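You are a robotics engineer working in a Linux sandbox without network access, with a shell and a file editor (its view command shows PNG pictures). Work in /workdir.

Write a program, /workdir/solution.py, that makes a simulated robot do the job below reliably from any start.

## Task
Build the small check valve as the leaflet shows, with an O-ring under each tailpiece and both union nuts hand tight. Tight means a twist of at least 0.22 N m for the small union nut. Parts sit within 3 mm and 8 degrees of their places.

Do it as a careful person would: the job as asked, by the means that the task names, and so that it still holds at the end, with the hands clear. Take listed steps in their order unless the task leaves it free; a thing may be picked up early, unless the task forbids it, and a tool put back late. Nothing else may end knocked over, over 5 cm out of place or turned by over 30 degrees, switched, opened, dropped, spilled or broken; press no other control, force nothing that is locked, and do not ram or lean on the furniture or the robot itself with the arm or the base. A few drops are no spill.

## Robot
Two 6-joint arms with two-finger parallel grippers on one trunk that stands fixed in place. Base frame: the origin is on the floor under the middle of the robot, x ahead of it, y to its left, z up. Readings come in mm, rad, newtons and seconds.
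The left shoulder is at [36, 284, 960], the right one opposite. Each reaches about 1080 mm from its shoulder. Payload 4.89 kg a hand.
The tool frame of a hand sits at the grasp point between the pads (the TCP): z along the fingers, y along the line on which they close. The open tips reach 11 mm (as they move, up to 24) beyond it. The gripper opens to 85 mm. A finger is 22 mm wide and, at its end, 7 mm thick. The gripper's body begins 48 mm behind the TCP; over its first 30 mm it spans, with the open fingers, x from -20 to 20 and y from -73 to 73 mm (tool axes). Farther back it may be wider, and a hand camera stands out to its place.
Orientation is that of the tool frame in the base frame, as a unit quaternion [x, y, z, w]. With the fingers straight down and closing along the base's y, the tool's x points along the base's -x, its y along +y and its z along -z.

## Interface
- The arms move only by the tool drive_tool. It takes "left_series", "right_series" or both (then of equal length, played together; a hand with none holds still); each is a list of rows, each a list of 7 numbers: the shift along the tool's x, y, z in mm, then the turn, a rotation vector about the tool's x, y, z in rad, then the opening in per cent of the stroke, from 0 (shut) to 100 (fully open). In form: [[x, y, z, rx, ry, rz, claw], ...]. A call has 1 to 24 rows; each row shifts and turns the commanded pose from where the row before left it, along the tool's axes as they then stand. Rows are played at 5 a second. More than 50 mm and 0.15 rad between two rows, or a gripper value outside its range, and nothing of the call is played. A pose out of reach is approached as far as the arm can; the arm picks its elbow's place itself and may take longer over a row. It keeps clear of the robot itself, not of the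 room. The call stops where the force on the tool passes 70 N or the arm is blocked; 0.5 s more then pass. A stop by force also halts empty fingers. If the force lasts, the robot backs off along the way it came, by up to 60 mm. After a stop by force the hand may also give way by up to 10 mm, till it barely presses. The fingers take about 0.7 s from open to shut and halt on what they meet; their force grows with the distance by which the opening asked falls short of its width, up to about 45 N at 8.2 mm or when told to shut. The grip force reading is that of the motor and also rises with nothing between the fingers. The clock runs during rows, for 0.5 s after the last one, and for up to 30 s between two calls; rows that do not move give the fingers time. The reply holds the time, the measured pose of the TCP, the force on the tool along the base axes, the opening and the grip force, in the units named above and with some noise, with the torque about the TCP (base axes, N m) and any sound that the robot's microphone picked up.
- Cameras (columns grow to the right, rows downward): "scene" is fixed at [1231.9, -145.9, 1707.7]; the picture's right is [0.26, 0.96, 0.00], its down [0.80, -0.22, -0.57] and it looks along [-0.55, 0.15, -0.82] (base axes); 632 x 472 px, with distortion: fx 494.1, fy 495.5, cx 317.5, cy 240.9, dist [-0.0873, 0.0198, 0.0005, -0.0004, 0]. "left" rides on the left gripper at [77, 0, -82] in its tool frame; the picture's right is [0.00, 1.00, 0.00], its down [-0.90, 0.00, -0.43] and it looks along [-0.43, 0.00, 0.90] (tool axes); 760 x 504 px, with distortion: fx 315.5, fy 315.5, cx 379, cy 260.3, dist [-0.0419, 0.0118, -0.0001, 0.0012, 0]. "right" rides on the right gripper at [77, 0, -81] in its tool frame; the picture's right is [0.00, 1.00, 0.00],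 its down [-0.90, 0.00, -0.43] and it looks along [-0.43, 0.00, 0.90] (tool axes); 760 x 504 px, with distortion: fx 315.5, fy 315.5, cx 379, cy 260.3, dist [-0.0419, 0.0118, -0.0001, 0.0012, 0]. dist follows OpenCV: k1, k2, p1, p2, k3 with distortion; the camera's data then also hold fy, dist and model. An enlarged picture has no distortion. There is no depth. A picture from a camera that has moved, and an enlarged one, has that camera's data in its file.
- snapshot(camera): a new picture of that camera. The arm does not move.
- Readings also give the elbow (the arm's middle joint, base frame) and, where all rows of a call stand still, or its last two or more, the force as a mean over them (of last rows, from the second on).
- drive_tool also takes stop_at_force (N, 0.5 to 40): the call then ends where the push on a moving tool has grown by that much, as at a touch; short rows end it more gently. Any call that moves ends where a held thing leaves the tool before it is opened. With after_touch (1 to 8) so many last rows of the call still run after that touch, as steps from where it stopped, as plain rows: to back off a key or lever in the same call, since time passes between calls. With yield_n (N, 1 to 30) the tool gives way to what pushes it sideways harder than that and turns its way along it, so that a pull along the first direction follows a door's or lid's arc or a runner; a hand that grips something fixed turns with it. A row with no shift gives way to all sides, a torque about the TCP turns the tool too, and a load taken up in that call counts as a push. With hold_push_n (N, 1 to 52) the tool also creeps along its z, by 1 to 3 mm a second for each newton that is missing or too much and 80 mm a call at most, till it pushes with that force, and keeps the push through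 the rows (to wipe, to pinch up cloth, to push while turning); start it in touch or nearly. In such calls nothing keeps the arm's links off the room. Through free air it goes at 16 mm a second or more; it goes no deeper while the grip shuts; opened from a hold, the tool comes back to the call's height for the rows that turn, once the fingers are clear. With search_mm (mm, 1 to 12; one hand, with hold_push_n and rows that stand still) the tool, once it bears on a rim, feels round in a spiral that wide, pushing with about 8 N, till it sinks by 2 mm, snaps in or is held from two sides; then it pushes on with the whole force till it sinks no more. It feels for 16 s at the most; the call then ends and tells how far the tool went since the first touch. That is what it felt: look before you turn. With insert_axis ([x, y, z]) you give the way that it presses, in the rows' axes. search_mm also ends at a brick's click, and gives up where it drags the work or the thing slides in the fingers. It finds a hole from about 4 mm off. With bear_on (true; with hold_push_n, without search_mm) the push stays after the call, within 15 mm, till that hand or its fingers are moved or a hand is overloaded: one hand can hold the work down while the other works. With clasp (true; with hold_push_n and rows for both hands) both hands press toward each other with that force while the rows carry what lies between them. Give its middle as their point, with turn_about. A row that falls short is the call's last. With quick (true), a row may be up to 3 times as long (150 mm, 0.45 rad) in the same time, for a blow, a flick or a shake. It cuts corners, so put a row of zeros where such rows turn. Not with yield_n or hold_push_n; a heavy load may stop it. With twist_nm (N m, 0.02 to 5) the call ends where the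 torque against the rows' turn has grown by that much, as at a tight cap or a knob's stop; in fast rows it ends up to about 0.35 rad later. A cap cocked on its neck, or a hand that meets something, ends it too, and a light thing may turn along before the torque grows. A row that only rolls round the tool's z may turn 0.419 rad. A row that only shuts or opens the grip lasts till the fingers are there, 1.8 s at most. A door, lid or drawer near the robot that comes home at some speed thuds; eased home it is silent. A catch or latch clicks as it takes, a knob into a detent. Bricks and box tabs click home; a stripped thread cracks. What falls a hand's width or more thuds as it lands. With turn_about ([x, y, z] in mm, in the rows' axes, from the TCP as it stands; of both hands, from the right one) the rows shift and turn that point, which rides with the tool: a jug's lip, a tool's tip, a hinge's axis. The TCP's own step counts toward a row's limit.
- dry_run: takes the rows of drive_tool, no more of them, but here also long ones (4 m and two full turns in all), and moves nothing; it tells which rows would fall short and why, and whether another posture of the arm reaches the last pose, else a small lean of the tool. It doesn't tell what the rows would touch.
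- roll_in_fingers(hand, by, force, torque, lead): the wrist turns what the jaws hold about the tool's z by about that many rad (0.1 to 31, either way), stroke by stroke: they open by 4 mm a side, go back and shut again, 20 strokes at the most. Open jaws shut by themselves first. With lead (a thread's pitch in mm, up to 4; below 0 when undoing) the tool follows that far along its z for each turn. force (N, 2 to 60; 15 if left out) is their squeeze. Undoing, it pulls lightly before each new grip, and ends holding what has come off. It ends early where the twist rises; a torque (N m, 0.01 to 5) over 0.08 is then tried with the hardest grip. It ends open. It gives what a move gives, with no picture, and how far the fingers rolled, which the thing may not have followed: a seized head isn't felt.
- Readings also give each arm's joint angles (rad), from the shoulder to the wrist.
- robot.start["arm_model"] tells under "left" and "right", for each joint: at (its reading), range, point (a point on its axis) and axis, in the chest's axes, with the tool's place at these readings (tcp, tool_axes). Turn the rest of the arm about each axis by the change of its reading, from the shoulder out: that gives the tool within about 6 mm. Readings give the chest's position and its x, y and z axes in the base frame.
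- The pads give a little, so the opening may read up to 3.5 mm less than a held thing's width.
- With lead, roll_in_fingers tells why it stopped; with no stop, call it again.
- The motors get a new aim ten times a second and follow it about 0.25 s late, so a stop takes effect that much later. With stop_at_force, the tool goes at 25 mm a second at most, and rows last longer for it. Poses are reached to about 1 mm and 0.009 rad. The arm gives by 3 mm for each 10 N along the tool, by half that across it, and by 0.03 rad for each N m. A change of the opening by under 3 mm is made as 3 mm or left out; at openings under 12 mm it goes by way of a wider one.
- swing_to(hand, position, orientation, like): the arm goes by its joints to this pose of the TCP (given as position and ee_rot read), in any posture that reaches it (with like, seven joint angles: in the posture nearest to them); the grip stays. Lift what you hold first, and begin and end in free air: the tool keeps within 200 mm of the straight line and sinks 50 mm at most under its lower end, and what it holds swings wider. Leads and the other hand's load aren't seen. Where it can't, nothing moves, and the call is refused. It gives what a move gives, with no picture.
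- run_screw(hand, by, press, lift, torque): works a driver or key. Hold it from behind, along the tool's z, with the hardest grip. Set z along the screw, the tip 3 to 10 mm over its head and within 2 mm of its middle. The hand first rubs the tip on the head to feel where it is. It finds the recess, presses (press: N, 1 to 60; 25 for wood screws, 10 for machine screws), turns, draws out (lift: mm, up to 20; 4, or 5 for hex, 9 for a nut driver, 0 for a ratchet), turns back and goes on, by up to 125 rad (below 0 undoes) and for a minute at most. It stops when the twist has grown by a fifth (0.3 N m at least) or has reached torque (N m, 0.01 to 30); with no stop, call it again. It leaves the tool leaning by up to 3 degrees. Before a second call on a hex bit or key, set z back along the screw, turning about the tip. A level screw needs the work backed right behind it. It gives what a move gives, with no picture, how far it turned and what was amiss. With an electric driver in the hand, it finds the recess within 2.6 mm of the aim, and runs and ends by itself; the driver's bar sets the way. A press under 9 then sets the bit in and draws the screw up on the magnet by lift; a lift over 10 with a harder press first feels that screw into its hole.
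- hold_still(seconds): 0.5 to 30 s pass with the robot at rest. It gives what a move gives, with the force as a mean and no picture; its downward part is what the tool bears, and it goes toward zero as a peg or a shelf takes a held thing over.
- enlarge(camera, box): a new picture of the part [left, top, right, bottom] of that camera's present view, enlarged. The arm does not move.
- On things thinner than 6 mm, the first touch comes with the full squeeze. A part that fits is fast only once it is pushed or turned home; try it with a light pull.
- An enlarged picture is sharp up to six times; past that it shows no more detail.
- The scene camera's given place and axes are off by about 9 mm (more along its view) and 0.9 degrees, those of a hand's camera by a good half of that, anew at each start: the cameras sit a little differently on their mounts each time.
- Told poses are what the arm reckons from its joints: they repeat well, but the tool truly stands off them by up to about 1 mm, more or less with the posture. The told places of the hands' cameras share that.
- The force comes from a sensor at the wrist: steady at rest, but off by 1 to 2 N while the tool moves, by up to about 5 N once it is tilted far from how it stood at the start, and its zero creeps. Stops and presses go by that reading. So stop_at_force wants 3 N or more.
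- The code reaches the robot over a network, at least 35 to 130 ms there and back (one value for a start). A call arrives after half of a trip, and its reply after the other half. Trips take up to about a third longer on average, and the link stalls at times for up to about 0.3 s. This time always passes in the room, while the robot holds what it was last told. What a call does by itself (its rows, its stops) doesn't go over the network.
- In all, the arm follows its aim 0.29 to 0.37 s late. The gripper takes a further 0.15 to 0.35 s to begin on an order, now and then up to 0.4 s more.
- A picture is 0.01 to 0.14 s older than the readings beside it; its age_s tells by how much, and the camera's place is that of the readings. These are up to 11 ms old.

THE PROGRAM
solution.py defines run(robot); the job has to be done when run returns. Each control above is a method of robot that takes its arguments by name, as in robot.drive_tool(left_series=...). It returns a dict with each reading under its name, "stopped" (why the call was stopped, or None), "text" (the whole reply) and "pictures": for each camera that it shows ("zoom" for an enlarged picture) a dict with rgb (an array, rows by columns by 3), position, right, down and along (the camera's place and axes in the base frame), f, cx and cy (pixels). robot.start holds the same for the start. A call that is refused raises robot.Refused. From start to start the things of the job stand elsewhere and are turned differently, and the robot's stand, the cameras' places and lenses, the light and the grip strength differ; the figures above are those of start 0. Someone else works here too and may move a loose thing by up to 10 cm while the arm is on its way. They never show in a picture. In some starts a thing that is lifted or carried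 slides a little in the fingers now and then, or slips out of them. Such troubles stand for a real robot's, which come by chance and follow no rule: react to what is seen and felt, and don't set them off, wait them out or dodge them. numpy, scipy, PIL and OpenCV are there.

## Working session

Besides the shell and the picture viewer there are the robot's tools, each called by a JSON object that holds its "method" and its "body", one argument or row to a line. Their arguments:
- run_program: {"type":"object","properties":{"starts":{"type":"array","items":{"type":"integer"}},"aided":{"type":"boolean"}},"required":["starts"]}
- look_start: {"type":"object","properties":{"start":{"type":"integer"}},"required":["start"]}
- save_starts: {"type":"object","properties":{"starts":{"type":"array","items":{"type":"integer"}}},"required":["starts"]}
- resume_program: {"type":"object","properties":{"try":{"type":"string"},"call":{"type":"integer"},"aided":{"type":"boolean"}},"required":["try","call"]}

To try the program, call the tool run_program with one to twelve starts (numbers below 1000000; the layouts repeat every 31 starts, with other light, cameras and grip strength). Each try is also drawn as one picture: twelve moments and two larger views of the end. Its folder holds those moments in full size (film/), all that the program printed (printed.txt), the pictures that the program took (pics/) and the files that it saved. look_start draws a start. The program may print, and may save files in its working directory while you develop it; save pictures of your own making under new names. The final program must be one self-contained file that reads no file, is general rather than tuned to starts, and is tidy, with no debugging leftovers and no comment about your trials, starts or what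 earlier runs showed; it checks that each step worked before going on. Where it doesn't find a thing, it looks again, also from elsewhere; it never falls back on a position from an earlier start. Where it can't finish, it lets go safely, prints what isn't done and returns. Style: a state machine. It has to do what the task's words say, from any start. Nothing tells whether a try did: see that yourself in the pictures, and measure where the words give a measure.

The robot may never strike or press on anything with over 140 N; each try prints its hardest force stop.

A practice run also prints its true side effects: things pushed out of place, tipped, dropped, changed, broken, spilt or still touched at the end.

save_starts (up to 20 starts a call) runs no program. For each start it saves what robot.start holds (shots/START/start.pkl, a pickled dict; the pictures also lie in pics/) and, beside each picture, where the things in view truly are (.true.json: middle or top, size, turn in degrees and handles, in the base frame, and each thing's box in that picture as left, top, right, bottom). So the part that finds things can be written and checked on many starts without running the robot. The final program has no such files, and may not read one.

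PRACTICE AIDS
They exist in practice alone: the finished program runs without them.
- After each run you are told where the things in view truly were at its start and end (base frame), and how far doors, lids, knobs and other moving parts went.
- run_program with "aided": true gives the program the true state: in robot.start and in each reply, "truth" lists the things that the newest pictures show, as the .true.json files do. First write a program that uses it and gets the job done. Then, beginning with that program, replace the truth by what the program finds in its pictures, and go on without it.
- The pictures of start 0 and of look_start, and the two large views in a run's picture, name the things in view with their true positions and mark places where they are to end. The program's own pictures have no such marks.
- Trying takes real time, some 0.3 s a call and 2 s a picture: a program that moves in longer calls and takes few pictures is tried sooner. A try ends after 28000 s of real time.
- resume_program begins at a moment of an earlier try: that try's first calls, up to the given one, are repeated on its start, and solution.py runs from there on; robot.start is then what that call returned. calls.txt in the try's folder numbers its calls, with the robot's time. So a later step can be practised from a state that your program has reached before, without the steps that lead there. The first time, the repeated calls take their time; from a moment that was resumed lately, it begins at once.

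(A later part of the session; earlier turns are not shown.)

{"method": "run_program", "body": {
  "starts": [62,94,65,67,68,69,70,71,72,73,74,77],
  "aided": true
}}

```text
start 62: the program ran to its end; ended at 1284 s after 762 calls; force stops 0; side effects: none; picture: runs/037_start62/film.png
truly, at the start (base frame, mm): clear valve body middle [707.0, 201.0, 785.0], turned 179.0 degrees; grey ball cage middle [867.0, 45.0, 795.0], turned 73.0 degrees; orange check ball middle [568.0, 25.0, 781.0], turned -104.0 degrees; thick seat seal middle [795.0, -60.0, 781.0], turned 0.0 degrees; small tailpiece middle [591.0, -102.0, 783.0], turned -156.0 degrees; small tailpiece middle [499.0, -114.0, 781.0], turned 12.0 degrees; white seat carrier middle [561.0, 102.0, 778.0], turned 173.0 degrees; thin o-ring middle [465.0, 35.0, 780.0], turned 0.0 degrees; small union nut middle [856.0, -48.0, 782.0], turned -6.0 degrees; thin o-ring middle [465.0, -50.0, 780.0], turned 0.0 degrees; small union nut middle [967.0, -110.0, 779.0], turned 156.0 degrees; inlet union nut middle [495.0, 248.0, 791.0], turned -114.0 degrees; clear check valve middle [550.0, 224.0, 791.0], turned 66.0 degrees; inlet tailpiece middle [478.0, 256.0, 791.0], turned 66.0 degrees; outlet union nut middle [606.0, 199.0, 791.0], turned 66.0 degrees; outlet tailpiece middle [623.0, 191.0, 791.0], turned -114.0 degrees
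truly, at the end (base frame, mm): clear valve body middle [690.0, -11.0, 823.0], turned -81.0 degrees; small tailpiece middle [591.0, -102.0, 783.0], turned -156.0 degrees; small tailpiece middle [690.0, -10.0, 889.0], turned -28.0 degrees; thin o-ring middle [465.0, 35.0, 780.0], turned 0.0 degrees; small union nut middle [690.0, -11.0, 877.0], turned 21.0 degrees; small union nut middle [539.0, -30.0, 782.0], turned 118.0 degrees; valve leaflet middle [519.0, 469.0, 893.0], turned -2.0 degrees
truly, parts that move: desk sign back leaf turns from -20 (shut) to 0 (open) degrees: 0 at the start, 0 to 0 on the way, 0 at the end
tighten: the left arm has no free way to [562.   9. 980.]
insert: the union nut does not go onto the valve
insert: the union nut does not go onto the valve
insert: the union nut does not go onto the valve
insert: the union nut does not go onto the valve
not done: union nut, O-ring, tailpiece, union nut

start 94: the program ran to its end; ended at 851 s after 478 calls; force stops 0; side effects: none; picture: runs/037_start94/film.png
truly, at the start (base frame, mm): clear valve body middle [770.0, 147.0, 784.0], turned 174.0 degrees; grey ball cage middle [825.0, -27.0, 795.0], turned 35.0 degrees; orange check ball middle [749.0, -19.0, 783.0], turned 69.0 degrees; thick seat seal middle [845.0, -110.0, 781.0], turned 0.0 degrees; small tailpiece middle [711.0, -147.0, 784.0], turned 51.0 degrees; small tailpiece middle [599.0, -82.0, 783.0], turned -73.0 degrees; white seat carrier middle [696.0, -29.0, 785.0], turned 76.0 degrees; thin o-ring middle [515.0, -15.0, 780.0], turned 0.0 degrees; small union nut middle [905.0, -8.0, 782.0], turned 109.0 degrees; thin o-ring middle [515.0, -100.0, 780.0], turned 0.0 degrees; small union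 nut middle [1031.0, -145.0, 779.0], turned 141.0 degrees; inlet union nut middle [545.0, 198.0, 791.0], turned -114.0 degrees; inlet tailpiece middle [528.0, 206.0, 791.0], turned 66.0 degrees; clear check valve middle [600.0, 174.0, 791.0], turned 66.0 degrees; outlet union nut middle [656.0, 149.0, 791.0], turned 66.0 degrees; outlet tailpiece middle [673.0, 141.0, 791.0], turned -114.0 degrees
truly, at the end (base frame, mm): clear valve body middle [740.0, -79.0, 823.0], turned 165.0 degrees; grey ball cage middle [739.0, -79.0, 818.0], turned -30.0 degrees; orange check ball middle [739.0, -79.0, 830.0], turned -16.0 degrees; thick seat seal middle [739.0, -78.0, 846.0], turned -103.0 degrees; small tailpiece middle [711.0, -147.0, 784.0], turned 51.0 degrees; small tailpiece middle [599.0, -82.0, 783.0], turned -73.0 degrees; white seat carrier middle [740.0, -79.0, 862.0], turned -172.0 degrees; thin o-ring middle [508.0, -15.0, 779.0], turned 1.0 degrees; small union nut middle [905.0, -8.0, 782.0], turned 109.0 degrees; thin o-ring middle [513.0, -99.0, 780.0], turned 5.0 degrees; small union nut middle [1031.0, -146.0, 779.0], turned 141.0 degrees; valve leaflet middle [573.0, 422.0, 893.0], turned -1.0 degrees
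truly, parts that move: desk sign back leaf turns from -20 (shut) to 0 (open) degrees: 0 at the start, 0 to 0 on the way, 0 at the end
fetch: no O-ring is at [ 515. -100.  781.]
fetch: no O-ring is at [516. -15. 781.]
fetch: no O-ring is at [ 516. -100.  780.]
fetch: the right arm was stopped: stopped in row 3 (right hand): the held thing left the tool; the commanded pose is now the measured one
fetch: no O-ring is in sight
not done: O-ring, tailpiece, union nut, O-ring, tailpiece, union nut

start 65: the program ran to its end; ended at 931 s after 549 calls; force stops 0; side effects: cv body is still touched; picture: runs/037_start65/film.png
truly, at the start (base frame, mm): clear valve body middle [767.0, -38.0, 823.0], turned -87.0 degrees; grey ball cage middle [933.0, -129.0, 795.0], turned -157.0 degrees; orange check ball middle [713.0, -128.0, 783.0], turned 158.0 degrees; thick seat seal middle [845.0, -160.0, 781.0], turned 0.0 degrees; small tailpiece middle [592.0, -35.0, 783.0], turned 7.0 degrees; small tailpiece middle [588.0, -216.0, 780.0], turned -166.0 degrees; white seat carrier middle [620.0, -117.0, 783.0], turned -164.0 degrees; thin o-ring middle [515.0, -65.0, 780.0], turned 0.0 degrees; small union nut middle [920.0, -65.0, 782.0], turned 0.0 degrees; thin o-ring middle [515.0, -150.0, 780.0], turned 0.0 degrees; small union nut middle [937.0, -227.0, 777.0], turned -57.0 degrees; valve leaflet middle [574.0, 377.0, 893.0], turned 1.0 degrees; red desk sign middle [829.0, 246.0, 807.0], turned -16.0 degrees; desk sign back leaf middle [835.0, 265.0, 807.0], turned to 0.0 degrees (shut -20.0, open 0.0); clear check valve middle [600.0, 124.0, 791.0], turned 66.0 degrees; outlet union nut middle [656.0, 99.0, 791.0], turned 66.0 degrees
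truly, at the end (base frame, mm): clear valve body middle [620.0, -41.0, 977.0], turned 164.0 degrees; grey ball cage middle [621.0, -40.0, 981.0], turned 161.0 degrees; small tailpiece middle [588.0, -216.0, 780.0], turned -166.0 degrees; white seat carrier middle [615.0, -46.0, 939.0], turned -60.0 degrees; thin o-ring middle [746.0, -114.0, 773.0], turned 90.0 degrees; small union nut middle [613.0, -48.0, 927.0], turned -175.0 degrees; thin o-ring middle [515.0, -151.0, 780.0], turned -3.0 degrees; small union nut middle [937.0, -227.0, 777.0], turned -57.0 degrees; inlet tailpiece middle [528.0, 156.0, 791.0], turned 66.0 degrees; inlet union nut middle [545.0, 148.0, 791.0], turned -114.0 degrees; clear check valve middle [600.0, 124.0, 791.0], turned 66.0 degrees; outlet tailpiece middle [673.0, 91.0, 791.0], turned -114.0 degrees; outlet union nut middle [656.0, 99.0, 791.0], turned 66.0 degrees; plywood valve board middle [750.0, -110.0, 769.0], turned 0.0 degrees; valve leaflet middle [559.0, 421.0, 893.0], turned -10.0 degrees; red desk sign middle [829.0, 246.0, 807.0], turned -16.0 degrees
truly, parts that move: desk sign back leaf turns from -20 (shut) to 0 (open) degrees: 0 at the start, 0 to 0 on the way, 0 at the end
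fetch: no O-ring is at [515. -65. 781.]
fetch: no O-ring is at [ 515. -150.  781.]
nut tight at 0.41 N m
turn_over: the left arm has no free way to [ 585.  525. 1261.]
recover: the left arm has no free way to [ 585.  525. 1261.]
recover: the left arm has no free way to [ 585.  525. 1261.]
recover: the left arm has no free way to [ 585.  525. 1261.]
recover: the left arm has no free way to [ 585.  525. 1261.]
not done: O-ring, tailpiece, union nut
finish: the left arm has no free way to [ 585.  525. 1261.]

start 67: the program ran to its end; ended at 1032 s after 573 calls; force stops 0; side effects: none; picture: runs/037_start67/film.png
truly, at the start (base frame, mm): clear valve body middle [742.0, 297.0, 785.0], turned -3.0 degrees; grey ball cage middle [856.0, 117.0, 795.0], turned -112.0 degrees; orange check ball middle [633.0, 168.0, 781.0], turned -172.0 degrees; thick seat seal middle [845.0, 40.0, 781.0], turned 0.0 degrees; small tailpiece middle [587.0, 55.0, 783.0], turned -127.0 degrees; small tailpiece middle [783.0, 4.0, 784.0], turned 56.0 degrees; white seat carrier middle [675.0, 98.0, 784.0], turned 38.0 degrees; thin o-ring middle [515.0, 135.0, 780.0], turned 0.0 degrees; small union nut middle [920.0, 135.0, 782.0], turned 0.0 degrees; thin o-ring middle [515.0, 50.0, 780.0], turned 0.0 degrees; small union nut middle [963.0, 63.0, 782.0], turned -71.0 degrees; inlet tailpiece middle [528.0, 356.0, 791.0], turned 66.0 degrees; inlet union nut middle [545.0, 348.0, 791.0], turned -114.0 degrees; clear check valve middle [600.0, 324.0, 791.0], turned 66.0 degrees; valve leaflet middle [570.0, 536.0, 893.0], turned -2.0 degrees; outlet union nut middle [656.0, 299.0, 791.0], turned 66.0 degrees
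truly, at the end (base frame, mm): clear valve body middle [724.0, 38.0, 823.0], turned -49.0 degrees; grey ball cage middle [724.0, 38.0, 818.0], turned 173.0 degrees; orange check ball middle [724.0, 38.0, 830.0], turned -117.0 degrees; thick seat seal middle [723.0, 39.0, 846.0], turned 116.0 degrees; small tailpiece middle [587.0, 55.0, 783.0], turned -127.0 degrees; small tailpiece middle [783.0, 4.0, 784.0], turned 56.0 degrees; white seat carrier middle [724.0, 38.0, 862.0], turned -35.0 degrees; thin o-ring middle [723.0, 37.0, 877.0], turned -112.0 degrees; small union nut middle [920.0, 135.0, 782.0], turned 0.0 degrees; thin o-ring middle [724.0, 38.0, 874.0], turned 117.0 degrees; small union nut middle [963.0, 63.0, 782.0], turned -71.0 degrees; valve leaflet middle [570.0, 536.0, 893.0], turned -2.0 degrees
truly, parts that move: desk sign back leaf turns from -20 (shut) to 0 (open) degrees: 0 at the start, 0 to 0 on the way, 0 at the end
stand: the left camera has no place from which to see [745. 349. 786.]
stand: the left camera has no place from which to see [745. 349. 786.]
fetch: the left hand cannot get at the O-ring
press: the O-ring stands 2.6 mm proud
press: the O-ring stands 2.5 mm proud
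fetch: the right hand cannot get at the O-ring
fetch: no O-ring is in sight
not done: O-ring, tailpiece, union nut, O-ring, tailpiece, union nut

start 68: the program ran to its end; ended at 1656 s after 933 calls; force stops 0; side effects: none; picture: runs/037_start68/film.png
truly, at the start (base frame, mm): clear valve body middle [536.0, 149.0, 785.0], turned 39.0 degrees; grey ball cage middle [867.0, -40.0, 795.0], turned -94.0 degrees; orange check ball middle [704.0, -83.0, 783.0], turned -75.0 degrees; thick seat seal middle [795.0, -60.0, 781.0], turned 0.0 degrees; small tailpiece middle [481.0, 98.0, 780.0], turned -16.0 degrees; small tailpiece middle [408.0, 58.0, 780.0], turned -88.0 degrees; white seat carrier middle [570.0, -70.0, 783.0], turned 77.0 degrees; thin o-ring middle [465.0, 35.0, 780.0], turned 0.0 degrees; small union nut middle [860.0, 32.0, 782.0], turned 98.0 degrees; thin o-ring middle [465.0, -50.0, 780.0], turned 0.0 degrees; small union nut middle [1002.0, -14.0, 777.0], turned 37.0 degrees; clear check valve middle [551.0, 224.0, 791.0], turned 66.0 degrees; outlet union nut middle [607.0, 200.0, 791.0], turned 66.0 degrees; outlet tailpiece middle [624.0, 192.0, 791.0], turned -114.0 degrees; inlet union nut middle [495.0, 249.0, 791.0], turned -114.0 degrees; inlet tailpiece middle [478.0, 256.0, 791.0], turned 66.0 degrees
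truly, at the end (base frame, mm): clear valve body middle [691.0, -10.0, 851.0], turned -107.0 degrees; grey ball cage middle [691.0, -9.0, 855.0], turned 156.0 degrees; small tailpiece middle [690.0, -10.0, 785.0], turned -149.0 degrees; small tailpiece middle [691.0, -9.0, 917.0], turned -48.0 degrees; small union nut middle [691.0, -10.0, 800.0], turned 135.0 degrees; small union nut middle [691.0, -10.0, 904.0], turned -123.0 degrees; valve leaflet middle [520.0, 460.0, 893.0], turned 0.0 degrees
truly, parts that move: desk sign back leaf turns from -20 (shut) to 0 (open) degrees: 0 at the start, 0 to 0 on the way, 0 at the end
stand: the left hand cannot get at the body
stand: the right hand cannot get at the body
nut tight at 0.36 N m
tighten: the left arm has no free way to [562.   9. 980.]
tighten: the left arm has no free way to [562.   9. 980.]
tighten: the left arm has no free way to [562.   9. 980.]
tighten: the left arm has no free way to [562.   9. 980.]
not done: union nut

start 69: the program ran to its end; ended at 827 s after 471 calls; force stops 0; side effects: none; picture: runs/037_start69/film.png
truly, at the start (base frame, mm): clear valve body middle [668.0, 125.0, 823.0], turned -76.0 degrees; grey ball cage middle [756.0, 50.0, 795.0], turned -27.0 degrees; orange check ball middle [503.0, 193.0, 771.0], turned 117.0 degrees; thick seat seal middle [745.0, -10.0, 781.0], turned 0.0 degrees; small tailpiece middle [483.0, 145.0, 780.0], turned -13.0 degrees; small tailpiece middle [568.0, -66.0, 780.0], turned -15.0 degrees; white seat carrier middle [677.0, 48.0, 785.0], turned -13.0 degrees; thin o-ring middle [415.0, 85.0, 780.0], turned 0.0 degrees; small union nut middle [820.0, 85.0, 782.0], turned 0.0 degrees; thin o-ring middle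 [415.0, 0.0, 780.0], turned 0.0 degrees; small union nut middle [896.0, 52.0, 782.0], turned -95.0 degrees; red desk sign middle [729.0, 396.0, 807.0], turned -16.0 degrees; desk sign back leaf middle [735.0, 415.0, 807.0], turned to 0.0 degrees (shut -20.0, open 0.0); outlet tailpiece middle [573.0, 241.0, 791.0], turned -114.0 degrees; outlet union nut middle [556.0, 249.0, 791.0], turned 66.0 degrees; valve leaflet middle [473.0, 516.0, 893.0], turned 2.0 degrees
truly, at the end (base frame, mm): clear valve body middle [620.0, -11.0, 823.0], turned -129.0 degrees; grey ball cage middle [621.0, -11.0, 818.0], turned 18.0 degrees; orange check ball middle [621.0, -11.0, 830.0], turned 27.0 degrees; thick seat seal middle [621.0, -11.0, 846.0], turned -109.0 degrees; small tailpiece middle [483.0, 145.0, 780.0], turned -13.0 degrees; small tailpiece middle [568.0, -66.0, 780.0], turned -15.0 degrees; white seat carrier middle [620.0, -11.0, 862.0], turned -78.0 degrees; thin o-ring middle [620.0, -11.0, 874.0], turned -114.0 degrees; small union nut middle [820.0, 85.0, 782.0], turned 0.0 degrees; thin o-ring middle [427.0, 19.0, 776.0], turned 171.0 degrees; small union nut middle [896.0, 52.0, 782.0], turned -95.0 degrees; valve leaflet middle [473.0, 516.0, 893.0], turned 2.0 degrees
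truly, parts that move: desk sign back leaf turns from -20 (shut) to 0 (open) degrees: 0 at the start, 0 to 0 on the way, 0 at the end
fetch: the left hand cannot get at the O-ring
insert: the right arm was stopped: stopped in row 5 (right hand): the held thing left the tool; the commanded pose is now the measured one
fetch: no O-ring is at [429.  18. 777.]
fetch: the fingers met something on their way to the O-ring
fetch: no O-ring is in sight
not done: O-ring, tailpiece, union nut, O-ring, tailpiece, union nut

start 70: the program ran to its end; ended at 1387 s after 751 calls; force stops 0; side effects: none; picture: runs/037_start70/film.png
truly, at the start (base frame, mm): clear valve body middle [690.0, 101.0, 784.0], turned 178.0 degrees; grey ball cage middle [750.0, -137.0, 796.0], turned 167.0 degrees; orange check ball middle [644.0, -161.0, 783.0], turned 130.0 degrees; thick seat seal middle [795.0, -160.0, 781.0], turned 0.0 degrees; small tailpiece middle [535.0, -4.0, 780.0], turned 107.0 degrees; small tailpiece middle [533.0, -111.0, 783.0], turned 143.0 degrees; white seat carrier middle [697.0, -113.0, 785.0], turned 103.0 degrees; thin o-ring middle [465.0, -65.0, 780.0], turned 0.0 degrees; small union nut middle [856.0, -53.0, 782.0], turned -108.0 degrees; thin o-ring middle [465.0, -150.0, 780.0], turned 0.0 degrees; small union nut middle [949.0, -127.0, 782.0], turned 20.0 degrees; inlet tailpiece middle [478.0, 156.0, 791.0], turned 66.0 degrees; inlet union nut middle [495.0, 148.0, 791.0], turned -114.0 degrees; valve leaflet middle [524.0, 316.0, 893.0], turned 1.0 degrees; plywood valve board middle [700.0, -110.0, 769.0], turned 0.0 degrees; clear check valve middle [550.0, 124.0, 791.0], turned 66.0 degrees
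truly, at the end (base frame, mm): clear valve body middle [703.0, -90.0, 823.0], turned -42.0 degrees; small tailpiece middle [703.0, -90.0, 889.0], turned 126.0 degrees; small tailpiece middle [587.0, -128.0, 783.0], turned 141.0 degrees; white seat carrier middle [703.0, -90.0, 862.0], turned 134.0 degrees; thin o-ring middle [465.0, -65.0, 780.0], turned 0.0 degrees; small union nut middle [703.0, -90.0, 876.0], turned 8.0 degrees; small union nut middle [949.0, -127.0, 782.0], turned 20.0 degrees
truly, parts that move: desk sign back leaf turns from -20 (shut) to 0 (open) degrees: 0 at the start, 0 to 0 on the way, 0 at the end
stand: the left camera has no place from which to see [692. 152. 785.]
stand: the left camera has no place from which to see [692. 153. 784.]
tighten: the left arm was stopped: stopped in row 23 (left hand): the arm was blocked (forearm on something outside); the commanded pose is now the measured one
tighten: the left arm was stopped: stopped in row 23 (left hand): the arm was blocked (forearm on something outside); the commanded pose is now the measured one
tighten: the left arm was stopped: stopped in row 24 (left hand): the arm was blocked (forearm on something outside); the commanded pose is now the measured one
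tighten: the left arm was stopped: stopped in row 24 (left hand): the arm was blocked (forearm on something outside); the commanded pose is now the measured one
not done: union nut, O-ring, tailpiece, union nut

start 71: the program ran to its end; ended at 1216 s after 699 calls; force stops 0; side effects: none; picture: runs/037_start71/film.png
truly, at the start (base frame, mm): clear valve body middle [617.0, 49.0, 823.0], turned 175.0 degrees; grey ball cage middle [728.0, 48.0, 795.0], turned -5.0 degrees; orange check ball middle [611.0, 124.0, 781.0], turned -63.0 degrees; thick seat seal middle [745.0, -10.0, 781.0], turned 0.0 degrees; small tailpiece middle [564.0, -65.0, 780.0], turned -58.0 degrees; small tailpiece middle [501.0, -49.0, 783.0], turned -176.0 degrees; white seat carrier middle [516.0, 110.0, 783.0], turned 58.0 degrees; thin o-ring middle [415.0, 85.0, 780.0], turned 0.0 degrees; small union nut middle [818.0, 69.0, 782.0], turned 8.0 degrees; thin o-ring middle [415.0, 0.0, 780.0], turned 0.0 degrees; small union nut middle [939.0, 92.0, 780.0], turned 121.0 degrees; valve leaflet middle [475.0, 501.0, 893.0], turned 1.0 degrees; red desk sign middle [729.0, 396.0, 807.0], turned -16.0 degrees; desk sign back leaf middle [735.0, 415.0, 807.0], turned to 0.0 degrees (shut -20.0, open 0.0); outlet union nut middle [556.0, 249.0, 791.0], turned 66.0 degrees; outlet tailpiece middle [573.0, 241.0, 791.0], turned -114.0 degrees
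truly, at the end (base frame, mm): clear valve body middle [639.0, 41.0, 851.0], turned -169.0 degrees; small tailpiece middle [639.0, 42.0, 785.0], turned -170.0 degrees; small tailpiece middle [639.0, 42.0, 917.0], turned -106.0 degrees; small union nut middle [639.0, 41.0, 800.0], turned 106.0 degrees; small union nut middle [1014.0, 112.0, 772.0], turned 137.0 degrees; valve leaflet middle [475.0, 501.0, 893.0], turned 1.0 degrees
truly, parts that move: desk sign back leaf turns from -20 (shut) to 0 (open) degrees: 0 at the start, 0 to 0 on the way, 0 at the end
nut tight at 0.38 N m
fetch: no union nut is at [940.  92. 780.]
fetch: the left hand cannot get at the union nut
fetch: the left hand cannot get at the union nut
fetch: the left hand cannot get at the union nut
fetch: the left hand cannot get at the union nut
not done: union nut

start 72: the program ran to its end; ended at 1300 s after 773 calls; force stops 0; side effects: none; picture: runs/037_start72/film.png
truly, at the start (base frame, mm): clear valve body middle [673.0, -85.0, 823.0], turned 127.0 degrees; grey ball cage middle [845.0, 112.0, 774.0], turned 179.0 degrees; orange check ball middle [736.0, 104.0, 771.0], turned -46.0 degrees; thick seat seal middle [845.0, -60.0, 781.0], turned 0.0 degrees; small tailpiece middle [589.0, 51.0, 783.0], turned 126.0 degrees; small tailpiece middle [586.0, -30.0, 783.0], turned -166.0 degrees; white seat carrier middle [655.0, 72.0, 783.0], turned -23.0 degrees; thin o-ring middle [515.0, 35.0, 780.0], turned 0.0 degrees; small union nut middle [818.0, 24.0, 783.0], turned 77.0 degrees; thin o-ring middle [515.0, -50.0, 780.0], turned 0.0 degrees; small union nut middle [947.0, -116.0, 779.0], turned -55.0 degrees; inlet union nut middle [545.0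, 248.0, 791.0], turned -114.0 degrees; inlet tailpiece middle [528.0, 256.0, 791.0], turned 66.0 degrees; clear check valve middle [600.0, 224.0, 791.0], turned 66.0 degrees; outlet union nut middle [656.0, 199.0, 791.0], turned 66.0 degrees; outlet tailpiece middle [673.0, 191.0, 791.0], turned -114.0 degrees
truly, at the end (base frame, mm): clear valve body middle [742.0, -7.0, 823.0], turned -14.0 degrees; small tailpiece middle [742.0, -7.0, 889.0], turned -89.0 degrees; small tailpiece middle [586.0, -30.0, 783.0], turned -166.0 degrees; thin o-ring middle [515.0, 35.0, 780.0], turned 0.0 degrees; small union nut middle [742.0, -7.0, 876.0], turned 134.0 degrees; small union nut middle [621.0, 61.0, 782.0], turned -152.0 degrees; valve leaflet middle [577.0, 478.0, 893.0], turned 0.0 degrees
truly, parts that move: desk sign back leaf turns from -20 (shut) to 0 (open) degrees: 0 at the start, 0 to 0 on the way, 0 at the end
tighten: the left arm has no free way to [562.   9. 980.]
insert: the union nut does not go onto the valve
insert: the union nut does not go onto the valve
insert: the union nut does not go onto the valve
insert: the union nut does not go onto the valve
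not done: union nut, O-ring, tailpiece, union nut

start 73: the program ran to its end; ended at 763 s after 431 calls; force stops 0; side effects: none; picture: runs/037_start73/film.png
truly, at the start (base frame, mm): clear valve body middle [705.0, 89.0, 823.0], turned -27.0 degrees; grey ball cage middle [792.0, 54.0, 795.0], turned -143.0 degrees; orange check ball middle [612.0, 151.0, 771.0], turned -121.0 degrees; thick seat seal middle [795.0, -10.0, 781.0], turned 0.0 degrees; small tailpiece middle [549.0, 104.0, 783.0], turned 137.0 degrees; small tailpiece middle [689.0, -47.0, 784.0], turned -35.0 degrees; white seat carrier middle [582.0, 41.0, 783.0], turned -93.0 degrees; thin o-ring middle [465.0, 85.0, 780.0], turned 0.0 degrees; small union nut middle [870.0, 85.0, 782.0], turned 0.0 degrees; thin o-ring middle [465.0, 0.0, 780.0], turned 0.0 degrees; small union nut middle [969.0, -18.0, 782.0], turned -41.0 degrees; clear check valve middle [550.0, 274.0, 791.0], turned 66.0 degrees; inlet union nut middle [495.0, 298.0, 791.0], turned -114.0 degrees; outlet union nut middle [606.0, 249.0, 791.0], turned 66.0 degrees; inlet tailpiece middle [478.0, 306.0, 791.0], turned 66.0 degrees; outlet tailpiece middle [623.0, 241.0, 791.0], turned -114.0 degrees
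truly, at the end (base frame, mm): clear valve body middle [706.0, 89.0, 823.0], turned -26.0 degrees; small tailpiece middle [549.0, 104.0, 783.0], turned 137.0 degrees; small tailpiece middle [689.0, -47.0, 784.0], turned -35.0 degrees; white seat carrier middle [706.0, 89.0, 862.0], turned -28.0 degrees; thin o-ring middle [484.0, 79.0, 776.0], turned 27.0 degrees; small union nut middle [870.0, 85.0, 782.0], turned 0.0 degrees; thin o-ring middle [456.0, -4.0, 778.0], turned -14.0 degrees; small union nut middle [969.0, -18.0, 782.0], turned -41.0 degrees; valve leaflet middle [514.0, 528.0, 893.0], turned 0.0 degrees
truly, parts that move: desk sign back leaf turns from -20 (shut) to 0 (open) degrees: 0 at the start, 0 to 0 on the way, 0 at the end
fetch: no O-ring is at [465.   0. 781.]
fetch: the right arm was stopped: stopped in row 3 (right hand): the held thing left the tool; the commanded pose is now the measured one
fetch: the O-ring does not sit properly in the fingers
fetch: the right arm was stopped: stopped in row 3 (right hand): the held thing left the tool; the commanded pose is now the measured one
fetch: no O-ring is at [473.  84. 780.]
not done: O-ring, tailpiece, union nut, O-ring, tailpiece, union nut

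start 74: the program ran to its end; ended at 773 s after 449 calls; force stops 0; side effects: none; picture: runs/037_start74/film.png
truly, at the start (base frame, mm): clear valve body middle [724.0, -42.0, 823.0], turned -27.0 degrees; grey ball cage middle [799.0, -97.0, 796.0], turned -13.0 degrees; orange check ball middle [656.0, -111.0, 781.0], turned -33.0 degrees; thick seat seal middle [845.0, -160.0, 781.0], turned 0.0 degrees; small tailpiece middle [598.0, -23.0, 783.0], turned 0.0 degrees; small tailpiece middle [598.0, -217.0, 780.0], turned 58.0 degrees; white seat carrier middle [736.0, -137.0, 785.0], turned -165.0 degrees; thin o-ring middle [515.0, -65.0, 780.0], turned 0.0 degrees; small union nut middle [903.0, -148.0, 782.0], turned -100.0 degrees; thin o-ring middle [515.0, -150.0, 780.0], turned 0.0 degrees; small union nut middle [939.0, -62.0, 782.0], turned -69.0 degrees; inlet tailpiece middle [528.0, 156.0, 791.0], turned 66.0 degrees; inlet union nut middle [545.0, 148.0, 791.0], turned -114.0 degrees; clear check valve middle [600.0, 124.0, 791.0], turned 66.0 degrees; valve leaflet middle [572.0, 373.0, 893.0], turned 1.0 degrees; outlet union nut middle [656.0, 99.0, 791.0], turned 66.0 degrees
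truly, at the end (base frame, mm): clear valve body middle [721.0, -68.0, 823.0], turned -59.0 degrees; small tailpiece middle [598.0, -23.0, 783.0], turned 0.0 degrees; small tailpiece middle [598.0, -217.0, 780.0], turned 58.0 degrees; white seat carrier middle [721.0, -68.0, 862.0], turned 90.0 degrees; thin o-ring middle [502.0, -71.0, 777.0], turned -27.0 degrees; small union nut middle [903.0, -148.0, 782.0], turned -100.0 degrees; thin o-ring middle [499.0, -151.0, 777.0], turned -6.0 degrees; small union nut middle [939.0, -62.0, 782.0], turned -69.0 degrees; valve leaflet middle [572.0, 373.0, 893.0], turned 1.0 degrees
truly, parts that move: desk sign back leaf turns from -20 (shut) to 0 (open) degrees: 0 at the start, 0 to 0 on the way, 0 at the end
fetch: no O-ring is at [ 516. -151.  781.]
fetch: no O-ring is at [516. -66. 781.]
fetch: no O-ring is at [ 512. -151.  781.]
fetch: no O-ring is at [512. -67. 781.]
fetch: no O-ring is at [ 501. -151.  777.]
not done: O-ring, tailpiece, union nut, O-ring, tailpiece, union nut

start 77: the program ran to its end; ended at 840 s after 448 calls; force stops 0; side effects: none; picture: runs/037_start77/film.png
truly, at the start (base frame, mm): clear valve body middle [714.0, 22.0, 823.0], turned -88.0 degrees; grey ball cage middle [858.0, 80.0, 795.0], turned -172.0 degrees; orange check ball middle [584.0, -34.0, 781.0], turned 176.0 degrees; thick seat seal middle [795.0, -10.0, 781.0], turned 0.0 degrees; small tailpiece middle [646.0, -52.0, 784.0], turned -54.0 degrees; small tailpiece middle [765.0, -68.0, 780.0], turned 72.0 degrees; white seat carrier middle [593.0, 19.0, 783.0], turned -169.0 degrees; thin o-ring middle [465.0, 85.0, 780.0], turned 0.0 degrees; small union nut middle [749.0, 150.0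, 778.0], turned -83.0 degrees; thin o-ring middle [465.0, 0.0, 780.0], turned 0.0 degrees; small union nut middle [994.0, -24.0, 779.0], turned -45.0 degrees; outlet tailpiece middle [623.0, 241.0, 791.0], turned -114.0 degrees; outlet union nut middle [606.0, 249.0, 791.0], turned 66.0 degrees; clear check valve middle [550.0, 274.0, 791.0], turned 66.0 degrees; red desk sign middle [779.0, 396.0, 807.0], turned -16.0 degrees; desk sign back leaf middle [785.0, 415.0, 807.0], turned to 0.0 degrees (shut -20.0, open 0.0)
truly, at the end (base frame, mm): clear valve body middle [715.0, 23.0, 823.0], turned -89.0 degrees; grey ball cage middle [715.0, 23.0, 818.0], turned -114.0 degrees; orange check ball middle [715.0, 23.0, 830.0], turned 112.0 degrees; thick seat seal middle [715.0, 23.0, 846.0], turned 151.0 degrees; small tailpiece middle [646.0, -52.0, 784.0], turned -54.0 degrees; small tailpiece middle [765.0, -68.0, 780.0], turned 71.0 degrees; white seat carrier middle [715.0, 23.0, 862.0], turned 163.0 degrees; thin o-ring middle [465.0, 77.0, 776.0], turned -15.0 degrees; small union nut middle [749.0, 150.0, 778.0], turned -83.0 degrees; thin o-ring middle [461.0, -2.0, 780.0], turned -9.0 degrees; small union nut middle [994.0, -24.0, 779.0], turned -45.0 degrees; valve leaflet middle [522.0, 529.0, 893.0], turned 1.0 degrees
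truly, parts that move: desk sign back leaf turns from -20 (shut) to 0 (open) degrees: 0 at the start, 0 to 0 on the way, 0 at the end
solution.py:335: RuntimeWarning: overflow encountered in cast
  flat = pixels.reshape(-1, pixels.shape[-2], 2).astype(np.float32)
fetch: no carrier is at [593.  19. 784.]
fetch: no O-ring is at [465.  85. 781.]
fetch: no O-ring is at [465.   0. 781.]
fetch: no O-ring is in sight
fetch: no O-ring is in sight
fetch: no O-ring is in sight
not done: O-ring, tailpiece, union nut, O-ring, tailpiece, union nut
```

```bash
cd /workdir; ls runs | tail -20; wc -l dev/p*.py; cat dev/mk.sh; cat dev/lg.sh
```

```text
033_start0
033_start4
034_start4
035_start4
036_start37
036_start41
036_start44
036_start63
037_start62
037_start65
037_start67
037_start68
037_start69
037_start70
037_start71
037_start72
037_start73
037_start74
037_start77
037_start94
  156 dev/p1_geom.py
  329 dev/p2_vision.py
  177 dev/p3_arm.py
  189 dev/p4_bench.py
  187 dev/p5_survey.py
  127 dev/p6_parts.py
  261 dev/p7_hands.py
  420 dev/p8_job.py
 1846 total
#!/bin/bash
# mk.sh [resume.pkl ...]: development build; mk.sh final: the final program
cd /workdir; cat dev/p[0-9]_*.py > solution.py
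if [ "$1" != final ]; then cat dev/xlib.py >> solution.py; [ -n "$1" ] && echo "RESUME=['/workdir/'+p for p in '$*'.split()]" >> solution.py; fi
python3 -c "exec(open('solution.py').read())"; python3 -m pyflakes solution.py 2>/dev/null | head
#!/bin/bash
# lg.sh RUN [from [to]]
awk -v a=${2:-0} -v b=${3:-99999} '$1+0>=a && $1+0<=b' /workdir/runs/${1/_/_start}/log.txt | sed 's/  */ /g; s/true-est/T/; s/\[ /[/g; s/ \]/]/g' | cut -c1-${W:-150}
```

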